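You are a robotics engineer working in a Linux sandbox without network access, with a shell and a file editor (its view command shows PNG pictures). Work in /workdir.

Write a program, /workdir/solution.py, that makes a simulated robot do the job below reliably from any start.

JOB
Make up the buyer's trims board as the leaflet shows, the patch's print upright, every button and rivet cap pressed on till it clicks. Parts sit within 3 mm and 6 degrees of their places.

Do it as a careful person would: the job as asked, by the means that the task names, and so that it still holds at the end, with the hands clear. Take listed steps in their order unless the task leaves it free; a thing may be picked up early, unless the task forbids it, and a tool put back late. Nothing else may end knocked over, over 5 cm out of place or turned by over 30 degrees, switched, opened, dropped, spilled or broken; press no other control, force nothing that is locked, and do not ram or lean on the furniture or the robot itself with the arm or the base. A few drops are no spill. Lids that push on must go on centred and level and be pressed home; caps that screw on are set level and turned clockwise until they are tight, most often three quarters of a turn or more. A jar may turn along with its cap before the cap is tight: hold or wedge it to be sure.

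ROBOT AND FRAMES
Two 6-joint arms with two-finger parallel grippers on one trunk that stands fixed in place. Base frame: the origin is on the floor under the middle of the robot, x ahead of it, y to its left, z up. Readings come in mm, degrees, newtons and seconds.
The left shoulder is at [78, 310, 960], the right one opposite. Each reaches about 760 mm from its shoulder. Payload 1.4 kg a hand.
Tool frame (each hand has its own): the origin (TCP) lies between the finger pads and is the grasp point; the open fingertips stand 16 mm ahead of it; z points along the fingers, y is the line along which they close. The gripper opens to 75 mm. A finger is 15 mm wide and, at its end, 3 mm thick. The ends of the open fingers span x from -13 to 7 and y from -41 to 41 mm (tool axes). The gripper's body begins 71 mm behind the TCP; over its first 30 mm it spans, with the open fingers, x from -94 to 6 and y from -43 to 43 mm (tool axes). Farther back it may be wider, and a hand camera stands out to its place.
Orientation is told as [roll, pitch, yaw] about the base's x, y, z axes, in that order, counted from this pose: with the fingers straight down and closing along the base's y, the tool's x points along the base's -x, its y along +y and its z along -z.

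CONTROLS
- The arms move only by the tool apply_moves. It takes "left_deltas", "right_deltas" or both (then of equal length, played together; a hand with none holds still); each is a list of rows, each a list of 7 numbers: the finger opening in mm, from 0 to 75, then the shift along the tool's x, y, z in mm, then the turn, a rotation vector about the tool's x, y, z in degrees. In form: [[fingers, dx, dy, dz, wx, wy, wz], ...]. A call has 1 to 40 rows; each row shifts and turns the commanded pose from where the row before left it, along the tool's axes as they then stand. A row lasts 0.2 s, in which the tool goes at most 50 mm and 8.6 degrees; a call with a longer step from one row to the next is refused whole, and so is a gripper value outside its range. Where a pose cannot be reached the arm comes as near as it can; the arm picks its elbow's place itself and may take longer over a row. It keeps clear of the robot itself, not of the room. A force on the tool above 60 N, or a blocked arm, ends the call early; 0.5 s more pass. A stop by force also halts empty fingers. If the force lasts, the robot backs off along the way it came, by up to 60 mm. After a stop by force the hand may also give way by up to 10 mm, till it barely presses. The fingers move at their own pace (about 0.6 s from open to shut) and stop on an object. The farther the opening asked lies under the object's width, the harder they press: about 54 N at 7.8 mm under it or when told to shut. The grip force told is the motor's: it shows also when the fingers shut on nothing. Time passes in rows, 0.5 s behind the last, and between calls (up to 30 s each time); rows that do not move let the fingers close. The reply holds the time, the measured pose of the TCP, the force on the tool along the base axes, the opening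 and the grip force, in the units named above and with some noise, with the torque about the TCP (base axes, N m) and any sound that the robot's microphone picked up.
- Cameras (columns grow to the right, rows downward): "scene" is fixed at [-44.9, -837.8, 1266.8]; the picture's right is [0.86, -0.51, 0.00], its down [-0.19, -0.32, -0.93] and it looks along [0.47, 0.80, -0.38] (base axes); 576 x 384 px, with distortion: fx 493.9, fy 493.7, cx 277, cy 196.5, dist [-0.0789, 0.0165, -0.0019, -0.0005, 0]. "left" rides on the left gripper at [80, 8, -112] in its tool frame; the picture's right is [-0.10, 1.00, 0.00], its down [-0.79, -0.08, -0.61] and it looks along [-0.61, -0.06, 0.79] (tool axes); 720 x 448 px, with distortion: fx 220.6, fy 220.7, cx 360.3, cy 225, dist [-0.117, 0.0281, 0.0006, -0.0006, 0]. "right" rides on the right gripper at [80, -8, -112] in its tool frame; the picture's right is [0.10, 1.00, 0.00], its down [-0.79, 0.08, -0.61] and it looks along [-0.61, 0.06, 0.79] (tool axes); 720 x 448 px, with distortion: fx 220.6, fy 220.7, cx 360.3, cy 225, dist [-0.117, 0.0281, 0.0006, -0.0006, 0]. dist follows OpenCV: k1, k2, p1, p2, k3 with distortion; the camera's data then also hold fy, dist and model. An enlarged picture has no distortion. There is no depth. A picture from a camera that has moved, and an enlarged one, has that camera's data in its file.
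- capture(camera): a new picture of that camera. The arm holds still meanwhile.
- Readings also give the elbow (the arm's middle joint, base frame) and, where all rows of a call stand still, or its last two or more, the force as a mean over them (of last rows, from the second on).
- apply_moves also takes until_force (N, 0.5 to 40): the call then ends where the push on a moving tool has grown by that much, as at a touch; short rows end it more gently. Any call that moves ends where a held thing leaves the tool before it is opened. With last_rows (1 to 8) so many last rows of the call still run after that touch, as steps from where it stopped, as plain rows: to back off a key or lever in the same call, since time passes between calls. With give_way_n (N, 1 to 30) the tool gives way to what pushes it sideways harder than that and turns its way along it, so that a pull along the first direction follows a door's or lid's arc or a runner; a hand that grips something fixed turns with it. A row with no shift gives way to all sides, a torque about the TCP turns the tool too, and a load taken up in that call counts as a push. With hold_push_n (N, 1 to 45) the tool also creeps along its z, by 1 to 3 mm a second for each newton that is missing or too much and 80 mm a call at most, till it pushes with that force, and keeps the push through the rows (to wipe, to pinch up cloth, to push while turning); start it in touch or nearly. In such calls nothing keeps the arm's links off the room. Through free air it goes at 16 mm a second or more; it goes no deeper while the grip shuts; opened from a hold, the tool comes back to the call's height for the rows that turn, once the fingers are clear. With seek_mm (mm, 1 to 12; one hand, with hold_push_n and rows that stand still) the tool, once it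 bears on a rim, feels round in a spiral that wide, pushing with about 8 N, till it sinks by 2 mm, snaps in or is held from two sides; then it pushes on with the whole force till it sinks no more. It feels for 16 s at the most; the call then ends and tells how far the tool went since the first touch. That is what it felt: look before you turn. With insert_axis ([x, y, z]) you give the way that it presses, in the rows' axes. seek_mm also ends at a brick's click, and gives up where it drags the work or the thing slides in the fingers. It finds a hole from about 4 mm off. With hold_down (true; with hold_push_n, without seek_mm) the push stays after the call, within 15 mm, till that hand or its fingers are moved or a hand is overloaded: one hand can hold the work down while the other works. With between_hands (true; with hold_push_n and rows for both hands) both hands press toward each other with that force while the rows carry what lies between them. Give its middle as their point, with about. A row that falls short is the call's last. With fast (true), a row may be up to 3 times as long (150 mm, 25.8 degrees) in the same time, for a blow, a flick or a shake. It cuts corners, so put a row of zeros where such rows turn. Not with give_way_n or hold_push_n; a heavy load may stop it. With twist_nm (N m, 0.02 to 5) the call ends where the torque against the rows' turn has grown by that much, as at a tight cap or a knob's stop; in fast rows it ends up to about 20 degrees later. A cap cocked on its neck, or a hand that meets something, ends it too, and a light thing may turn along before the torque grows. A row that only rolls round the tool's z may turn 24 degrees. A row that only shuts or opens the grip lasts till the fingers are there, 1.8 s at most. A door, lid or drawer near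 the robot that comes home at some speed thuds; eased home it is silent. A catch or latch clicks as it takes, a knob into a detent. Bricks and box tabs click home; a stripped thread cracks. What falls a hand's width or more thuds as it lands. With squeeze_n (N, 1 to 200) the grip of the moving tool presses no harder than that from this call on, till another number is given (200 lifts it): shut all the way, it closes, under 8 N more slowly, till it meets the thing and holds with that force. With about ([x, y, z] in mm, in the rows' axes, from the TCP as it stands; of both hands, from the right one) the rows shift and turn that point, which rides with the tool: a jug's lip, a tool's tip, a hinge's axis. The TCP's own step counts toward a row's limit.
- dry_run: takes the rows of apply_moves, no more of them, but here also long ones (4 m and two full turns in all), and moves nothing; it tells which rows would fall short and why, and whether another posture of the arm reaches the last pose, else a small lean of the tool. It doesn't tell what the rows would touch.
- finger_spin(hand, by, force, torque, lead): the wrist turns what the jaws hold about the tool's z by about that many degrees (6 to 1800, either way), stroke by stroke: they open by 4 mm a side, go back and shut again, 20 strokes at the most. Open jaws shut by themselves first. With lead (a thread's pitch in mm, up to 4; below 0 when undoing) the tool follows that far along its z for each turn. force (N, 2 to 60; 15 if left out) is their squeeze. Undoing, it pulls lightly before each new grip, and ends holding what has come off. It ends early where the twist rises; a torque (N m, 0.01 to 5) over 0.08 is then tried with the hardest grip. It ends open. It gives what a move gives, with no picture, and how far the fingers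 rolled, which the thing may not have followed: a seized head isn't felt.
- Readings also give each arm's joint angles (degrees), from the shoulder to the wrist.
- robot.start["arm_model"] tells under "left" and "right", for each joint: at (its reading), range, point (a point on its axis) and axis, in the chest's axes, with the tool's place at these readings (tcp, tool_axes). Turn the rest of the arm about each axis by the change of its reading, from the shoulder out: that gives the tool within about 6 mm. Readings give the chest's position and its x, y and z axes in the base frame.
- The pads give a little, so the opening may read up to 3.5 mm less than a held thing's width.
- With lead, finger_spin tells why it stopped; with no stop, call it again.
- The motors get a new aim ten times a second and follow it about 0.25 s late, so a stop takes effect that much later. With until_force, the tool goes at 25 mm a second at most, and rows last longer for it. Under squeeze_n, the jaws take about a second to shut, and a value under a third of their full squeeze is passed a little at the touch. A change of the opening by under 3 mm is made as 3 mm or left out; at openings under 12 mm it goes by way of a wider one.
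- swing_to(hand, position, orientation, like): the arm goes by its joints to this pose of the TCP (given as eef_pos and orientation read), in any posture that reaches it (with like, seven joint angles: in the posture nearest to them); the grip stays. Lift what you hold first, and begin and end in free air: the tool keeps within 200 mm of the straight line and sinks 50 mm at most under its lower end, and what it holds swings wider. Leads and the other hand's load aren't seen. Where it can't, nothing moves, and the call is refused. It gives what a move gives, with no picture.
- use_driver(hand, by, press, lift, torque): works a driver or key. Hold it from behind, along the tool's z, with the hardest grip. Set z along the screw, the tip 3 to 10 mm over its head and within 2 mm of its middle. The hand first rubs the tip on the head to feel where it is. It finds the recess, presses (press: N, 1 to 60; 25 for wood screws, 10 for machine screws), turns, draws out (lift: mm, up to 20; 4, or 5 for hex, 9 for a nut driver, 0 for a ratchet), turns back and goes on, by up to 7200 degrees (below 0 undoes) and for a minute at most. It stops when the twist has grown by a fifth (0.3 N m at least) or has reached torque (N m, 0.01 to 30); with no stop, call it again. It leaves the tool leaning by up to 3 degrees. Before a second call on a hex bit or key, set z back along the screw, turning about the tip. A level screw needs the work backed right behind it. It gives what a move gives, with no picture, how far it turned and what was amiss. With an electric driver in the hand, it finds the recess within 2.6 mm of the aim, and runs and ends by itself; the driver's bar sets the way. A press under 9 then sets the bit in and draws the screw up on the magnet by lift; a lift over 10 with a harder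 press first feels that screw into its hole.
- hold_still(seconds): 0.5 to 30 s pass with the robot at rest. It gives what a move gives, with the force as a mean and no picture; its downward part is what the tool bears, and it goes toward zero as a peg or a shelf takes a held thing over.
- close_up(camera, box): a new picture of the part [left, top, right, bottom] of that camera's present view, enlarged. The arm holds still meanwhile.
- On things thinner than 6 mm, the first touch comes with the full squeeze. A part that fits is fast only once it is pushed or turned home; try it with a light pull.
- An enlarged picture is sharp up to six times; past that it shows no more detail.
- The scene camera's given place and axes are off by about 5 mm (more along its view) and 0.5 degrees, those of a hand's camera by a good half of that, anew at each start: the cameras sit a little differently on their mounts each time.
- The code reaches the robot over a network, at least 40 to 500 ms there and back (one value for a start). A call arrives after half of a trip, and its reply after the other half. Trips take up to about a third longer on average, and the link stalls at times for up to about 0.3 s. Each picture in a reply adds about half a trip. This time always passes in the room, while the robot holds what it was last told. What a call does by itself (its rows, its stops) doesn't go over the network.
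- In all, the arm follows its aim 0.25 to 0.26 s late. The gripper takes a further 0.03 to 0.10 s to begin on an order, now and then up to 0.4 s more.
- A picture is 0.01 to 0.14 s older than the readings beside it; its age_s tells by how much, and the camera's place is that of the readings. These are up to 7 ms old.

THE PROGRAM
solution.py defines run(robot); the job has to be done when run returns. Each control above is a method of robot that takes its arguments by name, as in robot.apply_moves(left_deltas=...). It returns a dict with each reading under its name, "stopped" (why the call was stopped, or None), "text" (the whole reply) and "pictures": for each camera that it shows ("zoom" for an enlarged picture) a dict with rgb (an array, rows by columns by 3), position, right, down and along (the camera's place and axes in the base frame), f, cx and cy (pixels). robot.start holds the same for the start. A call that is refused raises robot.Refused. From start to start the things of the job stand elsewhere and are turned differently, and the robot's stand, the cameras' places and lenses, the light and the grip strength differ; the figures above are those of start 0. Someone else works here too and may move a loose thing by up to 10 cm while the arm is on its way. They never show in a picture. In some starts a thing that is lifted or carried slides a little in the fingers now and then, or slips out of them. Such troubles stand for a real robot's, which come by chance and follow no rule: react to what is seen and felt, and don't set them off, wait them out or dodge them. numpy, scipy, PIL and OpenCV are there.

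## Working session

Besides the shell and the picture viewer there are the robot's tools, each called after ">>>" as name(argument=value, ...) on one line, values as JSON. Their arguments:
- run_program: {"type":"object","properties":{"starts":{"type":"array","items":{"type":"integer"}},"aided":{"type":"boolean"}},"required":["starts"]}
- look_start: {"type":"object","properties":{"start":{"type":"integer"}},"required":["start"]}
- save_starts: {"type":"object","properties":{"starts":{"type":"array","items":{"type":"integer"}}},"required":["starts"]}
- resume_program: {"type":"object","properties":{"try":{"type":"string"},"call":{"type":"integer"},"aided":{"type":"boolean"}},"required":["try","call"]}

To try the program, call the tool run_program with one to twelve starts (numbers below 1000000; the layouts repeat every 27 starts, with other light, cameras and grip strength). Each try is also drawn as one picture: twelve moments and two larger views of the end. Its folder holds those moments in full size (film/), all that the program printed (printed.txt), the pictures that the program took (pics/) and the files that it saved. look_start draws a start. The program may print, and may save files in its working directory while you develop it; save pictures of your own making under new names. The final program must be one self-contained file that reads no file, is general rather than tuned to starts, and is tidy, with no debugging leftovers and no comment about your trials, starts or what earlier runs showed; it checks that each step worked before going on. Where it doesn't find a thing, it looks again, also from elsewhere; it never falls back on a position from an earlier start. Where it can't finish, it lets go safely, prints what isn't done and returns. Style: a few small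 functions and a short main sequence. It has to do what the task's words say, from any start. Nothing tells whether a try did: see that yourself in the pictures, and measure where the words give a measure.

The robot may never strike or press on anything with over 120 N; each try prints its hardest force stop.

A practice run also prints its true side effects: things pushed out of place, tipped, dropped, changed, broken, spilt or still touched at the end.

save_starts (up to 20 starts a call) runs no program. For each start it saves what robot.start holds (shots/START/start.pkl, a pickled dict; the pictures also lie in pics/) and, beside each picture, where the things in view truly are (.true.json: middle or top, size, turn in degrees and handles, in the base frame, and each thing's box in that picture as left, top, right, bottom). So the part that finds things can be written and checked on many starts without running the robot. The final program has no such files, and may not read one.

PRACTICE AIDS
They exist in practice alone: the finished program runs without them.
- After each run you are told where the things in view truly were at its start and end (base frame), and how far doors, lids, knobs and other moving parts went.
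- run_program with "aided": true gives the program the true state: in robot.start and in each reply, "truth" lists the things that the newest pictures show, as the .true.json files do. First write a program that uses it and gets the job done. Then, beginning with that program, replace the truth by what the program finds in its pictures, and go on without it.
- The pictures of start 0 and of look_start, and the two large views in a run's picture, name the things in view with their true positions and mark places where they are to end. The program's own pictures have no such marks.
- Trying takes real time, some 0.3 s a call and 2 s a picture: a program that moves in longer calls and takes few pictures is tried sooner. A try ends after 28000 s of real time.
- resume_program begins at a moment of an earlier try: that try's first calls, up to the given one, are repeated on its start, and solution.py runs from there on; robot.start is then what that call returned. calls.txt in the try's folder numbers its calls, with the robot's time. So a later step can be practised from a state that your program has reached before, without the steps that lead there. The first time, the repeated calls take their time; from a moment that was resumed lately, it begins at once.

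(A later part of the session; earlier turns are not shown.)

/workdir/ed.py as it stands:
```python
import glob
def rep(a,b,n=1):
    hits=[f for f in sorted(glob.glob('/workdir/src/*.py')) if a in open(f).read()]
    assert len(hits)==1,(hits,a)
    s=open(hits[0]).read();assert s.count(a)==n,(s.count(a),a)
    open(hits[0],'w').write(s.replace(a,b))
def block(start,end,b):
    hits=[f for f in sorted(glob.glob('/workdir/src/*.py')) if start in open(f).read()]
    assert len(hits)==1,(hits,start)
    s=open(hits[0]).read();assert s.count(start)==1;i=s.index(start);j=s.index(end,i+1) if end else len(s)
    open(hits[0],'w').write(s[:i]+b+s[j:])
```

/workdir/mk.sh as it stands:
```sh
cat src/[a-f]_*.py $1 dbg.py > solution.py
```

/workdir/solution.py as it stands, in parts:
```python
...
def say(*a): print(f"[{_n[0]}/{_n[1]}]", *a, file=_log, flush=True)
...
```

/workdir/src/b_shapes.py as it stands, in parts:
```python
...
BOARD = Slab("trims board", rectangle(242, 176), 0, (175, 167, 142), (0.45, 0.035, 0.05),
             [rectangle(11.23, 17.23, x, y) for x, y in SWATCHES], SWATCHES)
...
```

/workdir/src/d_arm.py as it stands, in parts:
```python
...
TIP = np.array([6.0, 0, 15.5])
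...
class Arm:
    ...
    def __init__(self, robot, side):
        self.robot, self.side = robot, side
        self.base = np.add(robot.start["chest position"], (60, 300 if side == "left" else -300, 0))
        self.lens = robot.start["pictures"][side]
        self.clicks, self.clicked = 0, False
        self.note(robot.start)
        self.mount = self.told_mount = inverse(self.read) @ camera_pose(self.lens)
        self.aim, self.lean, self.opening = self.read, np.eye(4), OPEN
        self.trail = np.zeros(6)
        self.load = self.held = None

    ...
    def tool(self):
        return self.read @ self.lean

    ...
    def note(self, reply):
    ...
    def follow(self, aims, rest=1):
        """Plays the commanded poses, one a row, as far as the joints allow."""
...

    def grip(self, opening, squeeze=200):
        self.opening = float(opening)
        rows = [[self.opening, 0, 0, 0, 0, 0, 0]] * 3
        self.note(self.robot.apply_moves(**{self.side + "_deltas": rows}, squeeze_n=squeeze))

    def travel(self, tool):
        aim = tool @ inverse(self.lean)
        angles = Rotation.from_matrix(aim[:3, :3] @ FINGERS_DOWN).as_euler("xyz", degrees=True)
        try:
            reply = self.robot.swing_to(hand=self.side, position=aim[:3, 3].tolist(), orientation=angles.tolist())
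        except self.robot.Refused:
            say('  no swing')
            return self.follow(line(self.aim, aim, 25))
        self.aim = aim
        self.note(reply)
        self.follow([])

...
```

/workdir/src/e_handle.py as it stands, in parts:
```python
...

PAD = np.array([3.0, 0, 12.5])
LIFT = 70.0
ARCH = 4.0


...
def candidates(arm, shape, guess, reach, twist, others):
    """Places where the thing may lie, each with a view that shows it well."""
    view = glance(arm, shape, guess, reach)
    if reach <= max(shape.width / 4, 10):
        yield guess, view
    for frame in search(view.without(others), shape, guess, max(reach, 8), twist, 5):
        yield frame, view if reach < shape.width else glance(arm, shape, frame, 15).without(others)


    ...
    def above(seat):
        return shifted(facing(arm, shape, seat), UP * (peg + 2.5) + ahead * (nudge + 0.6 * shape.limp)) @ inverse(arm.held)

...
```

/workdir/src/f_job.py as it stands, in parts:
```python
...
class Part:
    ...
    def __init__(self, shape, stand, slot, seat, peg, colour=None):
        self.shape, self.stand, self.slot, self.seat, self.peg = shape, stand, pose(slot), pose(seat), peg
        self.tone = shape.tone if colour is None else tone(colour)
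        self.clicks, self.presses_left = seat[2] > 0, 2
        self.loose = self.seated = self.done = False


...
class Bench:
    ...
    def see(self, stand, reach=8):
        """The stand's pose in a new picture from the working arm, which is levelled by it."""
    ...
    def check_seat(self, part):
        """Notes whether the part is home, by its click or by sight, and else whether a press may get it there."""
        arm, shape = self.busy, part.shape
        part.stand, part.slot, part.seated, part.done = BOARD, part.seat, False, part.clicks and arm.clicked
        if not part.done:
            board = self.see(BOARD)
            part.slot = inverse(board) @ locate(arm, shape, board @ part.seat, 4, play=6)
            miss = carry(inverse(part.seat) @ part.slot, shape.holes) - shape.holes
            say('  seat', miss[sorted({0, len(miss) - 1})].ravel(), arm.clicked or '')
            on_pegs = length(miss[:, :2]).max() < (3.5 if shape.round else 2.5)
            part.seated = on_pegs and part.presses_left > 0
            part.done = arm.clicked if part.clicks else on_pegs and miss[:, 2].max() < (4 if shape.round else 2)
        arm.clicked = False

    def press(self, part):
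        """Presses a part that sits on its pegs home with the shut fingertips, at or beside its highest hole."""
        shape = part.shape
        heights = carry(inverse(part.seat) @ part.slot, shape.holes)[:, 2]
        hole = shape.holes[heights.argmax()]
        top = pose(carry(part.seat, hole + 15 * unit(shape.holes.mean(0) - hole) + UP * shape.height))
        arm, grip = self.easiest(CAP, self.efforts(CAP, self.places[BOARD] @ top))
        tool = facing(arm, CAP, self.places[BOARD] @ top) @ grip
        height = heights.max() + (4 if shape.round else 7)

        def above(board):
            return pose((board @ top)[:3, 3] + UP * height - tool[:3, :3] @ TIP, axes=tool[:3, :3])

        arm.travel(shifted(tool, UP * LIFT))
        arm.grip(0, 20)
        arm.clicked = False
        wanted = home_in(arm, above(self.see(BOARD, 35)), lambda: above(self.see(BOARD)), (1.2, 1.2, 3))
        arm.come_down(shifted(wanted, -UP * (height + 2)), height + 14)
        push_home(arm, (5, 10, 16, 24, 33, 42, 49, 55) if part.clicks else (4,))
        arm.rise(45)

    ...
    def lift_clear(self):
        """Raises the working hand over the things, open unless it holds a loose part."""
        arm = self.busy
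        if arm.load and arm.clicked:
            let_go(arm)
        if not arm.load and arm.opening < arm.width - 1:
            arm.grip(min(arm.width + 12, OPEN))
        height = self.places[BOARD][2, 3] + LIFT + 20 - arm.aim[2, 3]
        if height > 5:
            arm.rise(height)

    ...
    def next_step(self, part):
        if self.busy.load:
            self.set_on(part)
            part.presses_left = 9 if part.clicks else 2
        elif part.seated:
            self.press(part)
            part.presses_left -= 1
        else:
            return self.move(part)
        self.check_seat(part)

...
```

```bash
cd /workdir && cat src/c_vision.py; cat sm.py st.py
```

```text
# ---------------------------------------------------------------- seeing

class View:
    """An enlarged picture and the pose of the camera that took it."""

    def __init__(self, picture, camera):
        self.rgb = cv2.GaussianBlur(np.float32(picture["rgb"]), (0, 0), 0.7)
        self.focal, self.middle = picture["f"], np.array([picture["cx"], picture["cy"]])
        self.camera = camera
        self.free = np.ones(self.rgb.shape[:2], np.float32)

    def project(self, points):
        local = carry(inverse(self.camera), points)
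        return self.focal * local[..., :2] / np.maximum(local[..., 2:], 1) + self.middle

    def colours(self, pixels):
        return cv2.remap(self.rgb, np.float32(pixels), None, cv2.INTER_LINEAR, borderMode=cv2.BORDER_REPLICATE)

    def shows(self, pixels):
        return cv2.remap(self.free, np.float32(pixels), None, cv2.INTER_NEAREST) > 0

    def without(self, hulls):
        """The same view, leaving out what lies behind the hull of each set of points."""
        result = copy.copy(self)
        result.free = self.free.copy()
        for points in hulls:
            cv2.fillConvexPoly(result.free, cv2.convexHull(np.int32(self.project(points).clip(-9000, 9000))), 0)
        return result


def edge_field(tones, shown, blur):
    """Strength and direction of the edges in a top view, as two channels of doubled angle."""
    scaled = cv2.GaussianBlur(tones / np.float32([0.25, 0.04, 0.05]), (0, 0), 0.6)
    dy, dx = np.gradient(scaled, axis=(0, 1))
    xx, yy, xy = (dx * dx).sum(-1), (dy * dy).sum(-1), (dx * dy).sum(-1)
    weight = cv2.erode(np.float32(shown), np.ones((3, 3))) / (xx + yy + 0.12)
    return [cv2.GaussianBlur(part * weight, (0, 0), blur) * blur for part in (xx - yy, 2 * xy)]


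def search(view, shape, guess, reach, twist, count=1):
    """Level poses near the guess where edges and colour suit the shape, the best first."""
    cell = np.clip(shape.width / 16, 0.8, 4)
    band = min(shape.width / 4, 14) / cell
    eye = view.camera[:3, 3] - guess[:3, 3]
    slant = np.outer(shape.level - shape.cloud[:, 2], eye[:2] / max(eye[2] - shape.level, 40))
    half = int((shape.radius + length(slant).max()) / cell + band + 2)
    steps = np.arange(-int(reach / cell) - half, int(reach / cell) + half + 1) * cell
    grid = np.stack(np.meshgrid(steps, steps), -1)
    pixels = view.project(at_height(grid, shape.level) + guess[:3, 3])
    tones, shown = tone(view.colours(pixels)), view.shows(pixels)
    like = np.float32(np.where(shown, likeness(tones, shape.tone, shape.spread * 1.6), 0.5))
    field = edge_field(tones, shown, band / 3)
    stride = np.degrees(band * cell / shape.radius) * 0.7
    turns = 0 if shape.round else int(twist / stride)
    best, best_yaw = np.zeros(like.shape), np.zeros(like.shape)
    for yaw in yaw_of(guess) + np.arange(-turns, turns + 1) * stride:
        inside = np.zeros((2 * half + 1,) * 2, np.uint8)
        corners = ((shape.cloud @ turn(UP * yaw).T)[:, :2] + slant) / cell + half
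        cv2.fillConvexPoly(inside, cv2.convexHull(np.int32(corners * 16)), 1, shift=4)
        inner, outer = ((side > 0) & (cv2.distanceTransform(side, cv2.DIST_L2, 3) <= band)
                        for side in (inside, 1 - inside))
        within, around = (cv2.filter2D(like, -1, np.float32(side / side.sum())) for side in (inner, outer))
        dy, dx = np.gradient(cv2.GaussianBlur(np.float32(inside), (0, 0), 0.8))
        edges = sum(cv2.filter2D(part, -1, kernel / (dx * dx + dy * dy).sum())
                    for part, kernel in zip(field, (dx * dx - dy * dy, 2 * dx * dy)))
        score = within * (edges + within - around)
        best_yaw[score > best] = yaw
        best = np.maximum(best, score)
    best[length(grid) > reach] = 0
    found = []
    while len(found) < count and best.max() > 0.1:
        peak = np.unravel_index(best.argmax(), best.shape)
        found.append(pose(guess[:3, 3] + at_height(grid[peak], 0), best_yaw[peak]))
        best[length(grid - grid[peak]) < shape.width * 0.8] = 0
    return found


def steepness(lines, step):
    return length(np.gradient(lines, axis=1)) / min(step, 1.5)


def slab_edges(shape, upper, lower, seen, step, band):
    """Scores the places along the lines where the slab's own colour ends, and their sharpness."""
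    own = np.median(tone(upper[seen, :band]), axis=(0, 1)) if seen.any() else shape.tone
    before = np.float32([[1] * band + [0] * (band + 1)]) / band
    within = cv2.filter2D(likeness(tone(upper), own, shape.spread), -1, before)
    beyond = cv2.filter2D(likeness(tone(lower), own, shape.spread), -1, before[:, ::-1])
    sharp = sum(np.log1p((steepness(lines, step) / (2 + 0.04 * lines.mean(-1))) ** 2) for lines in (upper, lower))
    return (within - beyond) / 2 + np.tanh(sharp / 4) * (within - beyond / 2), sharp


def glossy_edges(lines, step):
    """Scores crisp steps whatever their colours, and passes over the soft rims of highlights."""
    sharp = steepness(lines, step)
    crisp = sharp / (0.7 + cv2.GaussianBlur(sharp, (0, 1), 5 / step))
    return np.tanh((crisp - 0.8).clip(0)), sharp


def common_shift(score, normals, offsets, span):
    """The one shift of the whole contour that scores best, as its part along each normal."""
    steps = offsets[abs(offsets) <= span]
    shifts = np.stack(np.meshgrid(steps, steps), -1).reshape(-1, 2)
    parts = shifts[length(shifts) <= span] @ normals.T
    columns = np.int32((parts - offsets[0]) / (offsets[1] - offsets[0]) + 0.5)
    return parts[score[np.arange(len(score)), columns].sum(1).argmax()]


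def find_edges(view, shape, frame, reach):
    """For each contour point in sight: the point, the edge nearest to it, its normal, and if one is there."""
    points, feet, tangents = shape.contour(carry(inverse(frame), view.camera[:3, 3]))
    pixels = view.project(carry(frame, points))
    along = unit(view.project(carry(frame, points + 0.1 * tangents)) - pixels)
    normals = np.c_[-along[:, 1], along[:, 0]]
    side = ((view.project(carry(frame, feet)) - pixels) * normals).sum(1)
    scale = view.focal / length(frame[:3, 3] - view.camera[:3, 3])
    span = max(reach * scale, 2.0)
    step = max(0.5, span / (40 if shape.round else 16))
    band = int(max(0.6 * span, 1.1 * scale, 2.0) / step)
    half = int(span / step) + band
    offsets = np.arange(-half, half + 1) * step
    upper = pixels[:, None] + offsets[:, None] * normals[:, None]
    lower = upper + (side[:, None] * normals)[:, None]
    shown = view.shows(upper) & view.shows(lower)
    seen = shown[:, abs(offsets) <= max(2.0, step)].all(1)
    if shape.round:
        score, sharp = glossy_edges(view.colours(lower), step)
        remoteness = (offsets - common_shift(score * shown, normals, offsets, span)[:, None]) / 2.5
    else:
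        lines = np.array([view.colours(upper), view.colours(lower)])
        if shape.stitched:
            lines[:, shape.outer] = median_filter(lines[:, shape.outer], (1, 1, int(1.2 * scale / step) * 2 + 1, 1), mode="nearest")
        score, sharp = slab_edges(shape, *lines, seen, step, band)
        remoteness = offsets / span
    rows = np.arange(len(points))
    rough = ((score + 0.02) * np.exp(-0.5 * remoteness ** 2) * (abs(offsets) <= span)).argmax(1)
    peak = (sharp * (abs(offsets - offsets[rough, None]) <= 1.5)).argmax(1).clip(2, len(offsets) - 3)
    around = peak[:, None] + np.arange(-2, 3)
    weights = sharp[rows[:, None], around]
    weights = weights - 0.9 * weights.min(1, keepdims=True) + 1e-6
    offset = (offsets[around] * weights).sum(1) / weights.sum(1)
    there = (score[rows, rough] > 0.2) & shown[rows, peak]
    return points[seen], (pixels + offset[:, None] * normals)[seen], normals[seen], there[seen]


def fit(view, shape, guess, frame, reach, slack):
    """Fits the contour to the view, starting at frame. Slack tells how far, in mm and degrees, the guess may be off.

    Returns the pose and the share of the contour in sight that lies on an edge.
    """
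    count, firmness = 30, 1 / np.r_[slack[:3], np.radians(slack[3:])] ** 2
    for span in np.geomspace(reach, 0.7, 3 + int(2 * np.log2(reach))):
        contour, pixels, normals, there = find_edges(view, shape, frame, span)
        count = max(count, 0.7 * len(contour))
        for tolerance in span * np.array([1, 0.6, 0.35, 0.25]):
            points = carry(frame, contour)
            expected = view.project(points)
            slope = np.stack([((view.project(points + 0.01 * axis) - expected) * normals).sum(1) * 100
                              for axis in np.eye(3)], 1)
            miss = ((pixels - expected) * normals).sum(1)
            weight = there / (1 + (miss / np.maximum(tolerance * length(slope), 0.7)) ** 2) ** 2
            slope = np.c_[slope, np.cross(points - frame[:3, 3], slope)]
            moved = np.r_[frame[:3, 3] - guess[:3, 3], np.radians(turn_of(frame @ inverse(guess)))]
            pull = firmness * max(len(weight) / 30, 1)
            change = np.linalg.solve(slope.T @ (slope * weight[:, None]) + np.diag(pull), slope.T @ (weight * miss) - pull * moved)
            frame = pose(frame[:3, 3] + change[:3], axes=turn(np.degrees(change[3:])) @ frame[:3, :3])
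    return frame, (weight > 0.15).sum() / max(len(weight), count)


def best_fit(view, shape, guess, reach, slack, covers=()):
    """Fits again from elsewhere and more widely till nearly all of the contour lies on edges. Covers ride on the shape."""
    best = guess, -1
    for widening, rise in ((1, 0), (1.7, None), (0.4, 0), (1, 3), (1, -3), (3, 0), (1, None)):
        start = best[0] if rise is None else shifted(guess, UP * rise)
        trial = fit(view.without(carry(start, points) for points in covers), shape, guess, start, min(reach * widening, 14), slack)
        plausible = abs(trial[0] - guess)[2, 3] < 1.5 * slack[2] + 5 and slope_of(inverse(guess) @ trial[0]) < 18
        if plausible and trial[1] > best[1] + 0.02 and colour_match(view, shape, trial[0]) >= shape.least_match:
            best = trial
        if best[1] > 0.87:
            break
    return best


def mark_contrast(view, shape, frame):
    """How much the marks of the thing at this pose stand out from its plain top, from 0 to 1; middling if hidden."""
    plain = np.median(view.colours(view.project(carry(frame, shape.points * (0.8, 0.8, 1)))[None]), axis=1)
    pixels = view.project(carry(frame, at_height([shape.marks], shape.height)))
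    shown = view.shows(pixels)
    if shown.mean() < 0.5:
        return 0.35
    return np.tanh(3 * length(view.colours(pixels) - plain)[shown].mean() / length(plain[0] + 1))


def right_way_round(view, shape, frame):
    """The pose, or the pose turned by half, whichever puts the shape's marks on other colours."""
    if shape.round or not len(shape.marks):
        return frame
    return max(frame, frame @ pose(yaw=180), key=lambda way: mark_contrast(view, shape, way))


def colour_match(view, shape, frame):
    """How much the top of the thing at this pose has its own colour, from 0 to 1."""
    top = np.vstack([at_height(shape.outline * share, shape.height) for share in (0.4, 0.6, 0.8)])
    return likeness(tone(view.colours(view.project(carry(frame, top))[None])), shape.tone, shape.spread * 1.6).mean()


def fingertip(view, tip):
    """The direction in which the camera sees the end of the finger, the largest dark thing in the view."""
    grey, ahead = view.rgb.max(-1), view.project(tip + (1, 0, 0)) - view.project(tip)
    finger, ground = np.percentile(grey, (3, 15))
    dark = cv2.morphologyEx(np.uint8(grey < 0.6 * finger + 0.4 * ground), cv2.MORPH_OPEN, np.ones((7, 7)))
    labels = cv2.connectedComponents(dark)[1]
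    pixels = np.argwhere(labels == np.bincount(labels.ravel(), dark.ravel()).argmax())[:, ::-1]
    reach = pixels @ unit(ahead)
    end = pixels[reach > reach.max() - 8].mean(0)
    return view.camera[:3, :3] @ unit(np.r_[end - view.middle, view.focal])


import sys,re,glob
f=sorted(glob.glob('/workdir/runs/*'+sys.argv[1]))[-1]+'/log.txt'
pat=sys.argv[2] if len(sys.argv)>2 else None
out=[];ms=[]
for l in open(f):
    l=re.sub(r' +',' ',l.rstrip()).replace('[ ','[').replace(' ]',']')
    if re.match(r'\[\d+/\d+\] miss',l): ms.append(l.split()[-1]);continue
    if re.match(r'\[\d+/\d+\] slide \[',l): continue
    if ms: out.append('   miss '+' '.join(ms));ms=[]
    out.append(l[:170])
txt='\n'.join(out)
secs=re.split(r'\n(?=\[\d+/\d+\] =====)',txt)
print('\n'.join(s for s in secs if not pat or re.search(pat,s)))
import re,glob,sys,numpy as np,collections
np.set_printoptions(precision=2,suppress=True,linewidth=200)
num=lambda s:[float(x) for x in re.findall(r'-?\d+\.?\d*',s)]
seqs=[];low=collections.defaultdict(list);tries=collections.defaultdict(list);hq=collections.defaultdict(list);h1=collections.defaultdict(list);snap={}
for f in sorted(sum((glob.glob(f'runs/{a}*/log.txt') for a in sys.argv[1:]),[])):
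    cur=[];name='';n=0;first=False;L=open(f).read().split('\n');sn=[];pressing=False
    for i,l in enumerate(L):
        b=l.partition('] ')[2].strip()
        if b.startswith('miss'): cur.append(num(b));continue
        if b.startswith('lowered'): seqs.append(cur);low[name].append(num(b)[:3]);n+=1
        if not b.startswith('held') or not cur: cur=[]
        if b.startswith('gripped'): first=True;pressing=False
        if b.startswith('seat'): pressing=True
        if b.startswith('held'):
            hq[name].append(num(b)[0])
            if first: h1[name].append(num(b)[1:4]);first=False
        if 'heard: snap' in b: m=re.search(r'push (\d+)',L[i+1]);sn.append(('P' if pressing else 'g')+(m[1] if m else '0'))
        if b.startswith('=====') and 'work' not in b:
            if n: tries[name].append(n)
            name=b.split()[1];n=0
    print(f[5:-8],' '.join(sn),'| troubles',sum('TROUBLE' in l for l in L))
for k in low:
    x=np.array(low[k]);h=np.array(h1[k]);print(k,'tries',dict(collections.Counter(tries[k])),'low sd',x.std(0),'z',np.percentile(x[:,2],[5,50,95]),'q',np.percentile(hq[k],[0,50]),'h1',h.mean(0),h.std(0))
print('home_in n',sorted(collections.Counter(map(len,seqs)).items()))
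for k in range(4):
    p=np.array([s[k][:2]+s[k+1][:2] for s in seqs if len(s)>k+1]);print(k,len(p),'rms',np.sqrt((p**2).mean(0)),'slope',(p[:,:2]*p[:,2:]).sum()/(p[:,:2]**2).sum())
```

```bash
cd /workdir && cp -r src src_ctx7 && grep -h -B3 -A6 "left the tool" runs/04[23]*/log.txt | cut -c1-330 | head -90
```

```text
[41/129]   pinch 54.8 53.0
[41/131]   pinch 55.7 56.2
[41/133]   pinch 55.0 56.0
[41/135] TEXT apply_moves stopped in row 3 (left hand): the held thing left the tool; the commanded pose is now the measured one
[41/135]   (trouble) the left arm stopped in row 3 (left hand): the held thing le
[41/135] TROUBLE the left arm stopped in row 3 (left hand): the held thing left the tool; the commanded pose is now the measured one
[42/144] TEXT apply_moves heard: thud, thud
[132/241]   hunted [ 38.87 136.11  -1.76] -143 10
[134/250] spot [ 263.43 -256.75  754.91] 180 218.13560202883815 156
[134/250]   grip left yaw 90 tilt 35 206.7
[134/253]   no swing
[135/256] TROUBLE the pocket is not where it was expected
--
[23/103]   miss [-0.43 -0.82 -1.18] 0.5
[24/105]   miss [-0.29 -0.78 -1.31] 1.16
[25/107]   miss [-0.21  0.74 -1.23] 1.08
[25/110] TEXT apply_moves stopped in row 3 (right hand): the held thing left the tool; the commanded pose is now the measured one
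[25/110]   (trouble) the right arm stopped in row 3 (right hand): the held thing 
[25/110] TROUBLE the right arm stopped in row 3 (right hand): the held thing left the tool; the commanded pose is now the measured one
[32/122]   hunted [  2.17   2.08 -12.31] 179 0
[32/122] ===== work trims board 283
[33/132]   way [-60. -40.   0.]
[33/132]   grip left yaw 315 tilt 20 3.2
[35/138]   miss [-0.7  -3.22 -0.99] 1.15
[36/140]   miss [-0.88  0.17 -1.02] 0.47
--
[43/150]   miss [-1.33  0.01 -1.07] 1.15
[44/152]   miss [-0.5  -1.59 -0.96] 1.33
[45/154]   miss [-0.57 -0.67 -1.1 ] 1.02
[45/157] TEXT apply_moves stopped in row 3 (left hand): the held thing left the tool; the commanded pose is now the measured one
[45/157]   (trouble) the left arm stopped in row 3 (left hand): the held thing le
[45/157] TROUBLE the left arm stopped in row 3 (left hand): the held thing left the tool; the commanded pose is now the measured one
[50/168]   hunted [-3.95  0.3  -5.07] -178 0
[50/168]   grip left yaw -90 tilt 5 0.6
[52/176]   miss [-1.09 -3.13  3.31] 1.56
[53/178]   miss [-0.41 -0.54  0.95] 0.39
[54/180]   miss [-0.22 -0.41 -0.94] 0.9
[54/183]   pinch 54.8 56.3
```

```bash
cd /workdir && python3 st.py 040 042 043 | head -40; cat mainP.py
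```

```text
040_start109 P16 g15 P16 P24 P24 P42 P33 P33 P42 P24 | troubles 2
040_start110 g15 g9 g9 g9 P16 P33 P24 P33 P24 P24 | troubles 0
040_start111 g4 g4 g9 g4 P33 P33 P33 P33 P33 P33 | troubles 0
040_start113 g4 g4 g4 g4 P24 P24 P33 P24 P33 P24 | troubles 0
040_start116  | troubles 23
040_start117 P16 g15 g15 P24 P33 P42 P33 P33 P42 P33 | troubles 3
040_start119 g15 g15 P16 g15 P33 P42 P42 P33 P42 P33 | troubles 0
040_start120 g9 g9 g15 g9 P24 P33 P24 P42 P24 P33 | troubles 0
040_start123  | troubles 0
040_start125 g9 g15 P0 g15 P16 P10 g15 g0 g9 g9 g15 | troubles 2
040_start126 g4 g4 g4 g9 P42 P42 P24 P42 P33 P33 | troubles 0
040_start127 g9 g15 g9 g15 g15 g9 g9 g9 g15 g9 | troubles 0
042_start162 P33 P24 P33 P42 P24 P33 P33 P33 P24 P16 | troubles 0
042_start166  | troubles 0
042_start168 g15 g15 g15 P24 g15 P24 g15 g9 g15 g15 | troubles 0
042_start169 g9 g15 g9 g15 g15 g15 g15 g15 P10 P24 | troubles 2
042_start170 P33 P24 g15 P0 P16 P16 P10 g15 P16 P16 | troubles 0
042_start172  | troubles 0
042_start175 g9 g4 g4 g4 P33 P33 P42 P42 P24 P42 | troubles 1
042_start176 P24 P16 P33 P33 P16 g15 P24 P24 g15 P16 | troubles 0
042_start177 g9 g9 g15 g9 P42 P24 P24 P24 P33 P24 | troubles 0
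042_start183 P24 P33 P42 P42 P42 P49 P33 P49 P33 P42 | troubles 1
042_start186 P24 P33 P33 P33 g15 g0 P10 g15 g15 P10 P33 g15 | troubles 1
042_start188 g15 g15 g9 g9 g15 P5 g9 P5 P5 g15 | troubles 0
043_start166 g9 g9 g9 g9 P42 P42 P33 P33 P42 P42 | troubles 0
043_start172 g4 g9 g9 g4 P33 g9 P16 g15 P16 P10 | troubles 0
043_start198 g9 g4 g9 g15 P24 P33 P33 P24 P24 P33 | troubles 0
043_start200 g4 g9 g15 g9 P0 P42 P42 P42 P42 P33 | troubles 0
043_start203  | troubles 12
043_start205 P33 P24 P33 P33 P16 P16 P33 P24 P24 P24 | troubles 7
043_start206 P33 P42 P42 P33 P16 P24 P24 P24 P24 P24 | troubles 0
043_start209 g9 g9 g4 g15 g15 P24 P24 P24 P24 g15 | troubles 1
043_start211 g15 P24 g9 P24 P10 g15 g15 P10 g15 g0 g10 | troubles 1
043_start212 P42 P33 P42 P42 P33 P33 g15 P33 P33 P24 | troubles 0
043_start213 g9 g9 g9 g15 P33 P24 P24 P24 P0 P33 | troubles 1
043_start214 g15 g9 g4 g9 P24 P33 P33 P42 P42 P33 | troubles 0
pocket tries {1: 20, 4: 1, 2: 6, 5: 4} low sd [0.91 1.58 2.61] z [ 3.99  8.44 11.89] q [0.06 0.93] h1 [-0.09  1.03  0.2 ] [0.23 0.9  1.56]
patch tries {1: 30, 2: 1} low sd [0.62 0.52 1.92] z [-0.47  3.35  5.72] q [0.79 0.9 ] h1 [ 0.22 -0.   -0.05] [0.52 0.09 0.88]
zip tries {1: 29, 5: 1, 2: 1} low sd [0.6  0.54 2.59] z [-0.7   1.34  8.08] q [0.57 0.93] h1 [ 0.04  0.1  -1.68] [0.09 0.41 1.09]
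fly tries {9: 1, 1: 26, 3: 2, 2: 2} low sd [0.59 0.82 3.42] z [-0.04  3.72  9.68] q [0.82 0.94] h1 [-0.01  0.04 -0.07] [0.1  0.39 1.05]


def run(robot):
    robot.start['pictures'] = robot.capture(camera='left')['pictures']
    robot.start['stopped'] = None
    arm = Arm(robot, 'left')
    say(arm.read[:3, 3], arm.force, arm.width)
    arm.look(carry(arm.tool, [TIP]))
```

```bash
cd /workdir && python3 - <<'E'
import re,glob,numpy as np,collections
np.set_printoptions(precision=2,suppress=True,linewidth=200)
num=lambda s:[float(x) for x in re.findall(r'-?\d+\.?\d*',s)]
D=collections.defaultdict(list)
for f in sorted(glob.glob('runs/04[023]*/log.txt')):
    pressing=False;side=tilt=yaw=None;p0=None
    for l in open(f):
        b=l.partition('] ')[2].strip()
        if b.startswith('gripped'): pressing=False
        if b.startswith('seat'): pressing=True
        if b.startswith('grip '): side=b.split()[1];yaw,tilt=num(b)[:2]
        if b.startswith('push') and pressing:
            v=np.array(num(b))
            if len(v)!=7: continue
            base=np.array([60,300 if side=='left' else -300]);r=v[4:6]-base;R=np.linalg.norm(r);r/=R;t=np.array([-r[1],r[0]])
            if v[0]==5:p0=v[4:7]
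            if p0 is not None and yaw==0: D[(tilt,v[0])].append([R,v[1:3]@r,v[1:3]@t,v[3],(v[4:6]-p0[:2])@r,(v[4:6]-p0[:2])@t,v[6]-p0[2]])
for k in sorted(D):
    if k[1] in (16,33,42,49):
        x=np.array(D[k]);print(k,len(x),x.mean(0),x.std(0)[1:])
E
```

```text
(0.0, np.float64(16.0)) 16 [340.09   0.32  -0.2   19.44  -0.12  -0.05  -1.03] [1.05 0.57 0.81 0.27 0.29 0.4 ]
(0.0, np.float64(33.0)) 11 [330.04   0.27  -0.75  32.73  -3.91  -0.12  -7.34] [0.66 0.55 1.19 0.72 0.49 1.2 ]
(0.0, np.float64(42.0)) 5 [312.35   0.52  -0.58  40.4   -4.02   0.05  -8.08] [1.1  0.58 0.94 0.6  0.43 1.45]
(0.0, np.float64(49.0)) 4 [325.25  -0.05  -1.01  46.4   -3.92   0.36  -9.25] [0.89 0.79 0.61 0.86 0.37 1.63]
(5.0, np.float64(16.0)) 51 [369.12  -0.33  -0.61  19.44  -0.34  -0.07  -1.33] [1.45 0.67 0.97 0.3  0.31 0.51]
(5.0, np.float64(33.0)) 26 [360.29   0.1   -0.55  32.88  -4.87  -0.75  -8.46] [1.21 0.51 1.26 0.64 0.79 1.8 ]
(5.0, np.float64(42.0)) 9 [346.1    0.08  -0.56  40.07  -5.27  -0.81 -10.18] [1.39 0.4  1.26 0.68 0.75 2.96]
(5.0, np.float64(49.0)) 2 [354.46   1.24  -0.48  45.25  -4.14  -0.23 -13.2 ] [1.71 0.26 1.75 0.23 0.24 4.9 ]
(10.0, np.float64(16.0)) 75 [429.36  -0.65  -0.51  18.91  -0.86  -0.13  -1.95] [1.31 0.6  0.84 0.29 0.44 0.64]
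(10.0, np.float64(33.0)) 53 [422.92   0.16  -0.49  32.45  -6.03  -0.73 -10.25] [1.8  0.66 1.13 0.54 1.09 1.46]
(10.0, np.float64(42.0)) 28 [421.35   0.77  -0.57  40.1   -6.85  -1.01 -12.5 ] [1.91 0.71 1.29 0.81 1.59 1.86]
(10.0, np.float64(49.0)) 7 [433.43   1.39  -0.32  45.87  -7.34  -0.49 -14.71] [1.78 0.83 1.41 1.06 1.46 2.33]
(15.0, np.float64(16.0)) 31 [483.11  -1.26  -0.47  18.44  -1.28  -0.37  -2.67] [1.73 0.59 0.75 0.38 0.53 0.54]
(15.0, np.float64(33.0)) 14 [475.03  -1.03  -0.37  32.35  -7.38  -1.52 -12.46] [1.88 0.62 0.75 0.78 0.94 1.02]
(15.0, np.float64(42.0)) 5 [467.08   1.18  -0.41  39.74  -8.74  -2.28 -14.92] [1.58 0.61 0.37 0.4  1.27 0.89]
(15.0, np.float64(49.0)) 2 [467.12   0.23  -1.03  46.1  -10.05  -2.77 -16.75] [2.95 0.18 1.4  0.18 1.05 1.45]
(20.0, np.float64(16.0)) 13 [519.34  -1.62  -0.24  18.39  -1.66  -0.52  -2.92] [1.96 0.63 0.63 0.39 0.46 0.72]
(20.0, np.float64(33.0)) 8 [510.24  -1.29  -0.1   32.29  -8.26  -1.02 -14.19] [1.08 0.62 1.07 1.35 1.5  2.63]
(20.0, np.float64(42.0)) 4 [509.73  -0.43  -0.19  40.78 -10.18  -1.19 -15.08] [2.04 0.64 1.37 0.21 2.19 2.08]
(25.0, np.float64(16.0)) 3 [544.97  -0.28  -0.29  18.53  -2.18  -0.96  -3.53] [0.86 0.38 0.82 0.35 0.24 1.09]
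(25.0, np.float64(33.0)) 3 [538.08  -1.24  -0.79  32.47  -9.06  -2.58 -14.77] [2.25 0.36 1.68 0.64 0.78 2.77]
```

```bash
cd /workdir && python3 - <<'E'
from ed import *
block("    def grip(self, opening, squeeze=200):","    def travel(",'''    def grip(self, opening, squeeze=None):
        """Moves the fingers. A limp thing that gives way between them may cut the call short, which does no harm."""
        self.opening, self.squeeze, aim = float(opening), squeeze, self.aim
        rows = [[self.opening, 0, 0, 0, 0, 0, 0]] * 3
        try:
            self.note(self.robot.apply_moves(**{self.side + "_deltas": rows}, squeeze_n=squeeze or 200))
        except Trouble:
            self.follow([aim], 2)

''')
rep("self.load = self.held = None","self.load = self.held = self.squeeze = None")
rep("if not arm.load and arm.opening < arm.width - 1:","if not arm.load and arm.squeeze and arm.width > 1:")
rep("if reach <= max(shape.width / 4, 10):","if reach <= 10 or reach < shape.width and twist < 90:")
rep("PAD = np.array([3.0, 0, 12.5])\n","PAD = np.array([3.0, 0, 12.5])\nLOWEST_EDGE = np.array([7.0, 0, 16])\nPRESS_FORCES = (5, 10, 16, 24, 33, 42, 49, 55)\n")
rep("UP * height - tool[:3, :3] @ TIP, axes","UP * height - tool[:3, :3] @ LOWEST_EDGE, axes")
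rep("lambda: above(self.see(BOARD)), (1.2, 1.2, 3))","lambda: above(self.see(BOARD)), (1, 1.2, 3))")
rep("(5, 10, 16, 24, 33, 42, 49, 55) if part.clicks else (4,)","PRESS_FORCES[:6 + part.presses] if part.clicks else (4,)")
rep("self.clicks, self.presses_left = seat[2] > 0, 2","self.clicks, self.presses = seat[2] > 0, 0")
rep("part.seated = on_pegs and part.presses_left > 0","part.seated = on_pegs and part.presses < (9 if part.clicks else 2)")
rep("part.presses_left = 9 if part.clicks else 2","part.presses = 0")
rep("part.presses_left -= 1","part.presses += 1")
E
grep -n "def candidates" -A9 src/e_handle.py; grep -n "def home_in" -A20 src/e_handle.py | head -5
```

```text
24:def candidates(arm, shape, guess, reach, twist, others):
25-    """Places where the thing may lie, each with a view that shows it well."""
26-    view = glance(arm, shape, guess, reach)
27-    if reach <= 10 or reach < shape.width and twist < 90:
28-        yield guess, view
29-    for frame in search(view.without(others), shape, guess, max(reach, 8), twist, 5):
30-        yield frame, view if reach < shape.width else glance(arm, shape, frame, 15).without(others)
31-
32-
33-def locate(arm, shape, guess, reach, twist=8, covers=(), others=(), play=25.0):
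71:def home_in(arm, wanted, look, tolerance, points=(TIP,), height=12.0):
72-    """Comes down on the wanted pose, which look() sees anew each time, till the tool's points miss it by little."""
73-    trail = arm.trail.copy()
74-    for count, leniency in enumerate((1, 1.2, 1.4, 1.6, 2, 2.5, 3.2, 3.6)):
75-        if length((wanted - arm.tool)[:2, 3]) > 20 and count:
```

```bash
cd /workdir && cat > clean.py <<'E'
import glob,re,ast,collections
s=''.join(open(f).read() for f in sorted(glob.glob('/workdir/src/[a-f]_*.py')))
out=[l for l in s.split('\n') if not re.match(r'\s*(say\(|_dump|before = arm\.read|if part\.slot is not slot: say)',l)]
s=re.sub(r'\n{4,}','\n\n\n','\n'.join(out))
assert 'say(' not in s and '_dump' not in s
t=ast.parse(s)
names=collections.Counter(re.findall(r'[A-Za-z_]\w*',re.sub(r'""".*?"""','',s,flags=re.S)))
defs={n.name for n in ast.walk(t) if isinstance(n,(ast.FunctionDef,ast.ClassDef))}|{n.id for n in ast.walk(t) if isinstance(n,ast.Name) and isinstance(n.ctx,ast.Store)}|{n.attr for n in ast.walk(t) if isinstance(n,ast.Attribute) and isinstance(n.ctx,ast.Store)}|{n.arg for n in ast.walk(t) if isinstance(n,ast.arg)}
print('once:',[d for d in defs if names[d]<2])
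for f in ast.walk(t):
    if isinstance(f,ast.FunctionDef):
        st={n.id for n in ast.walk(f) if isinstance(n,ast.Name) and isinstance(n.ctx,ast.Store)}|{a.arg for a in f.args.args}
        ld={n.id for n in ast.walk(f) if isinstance(n,ast.Name) and isinstance(n.ctx,ast.Load)}
        u=st-ld-{'_','self'}
        if u: print('unused in',f.name,u)
open('/workdir/solution.py','w').write(s)
print(s.count('\n'),'lines; longest',max(map(len,s.split('\n'))))
E
python3 clean.py; sh mk.sh; python3 -c "import ast;ast.parse(open('solution.py').read())"
```

```text
once: ['run']
1324 lines; longest 132
```

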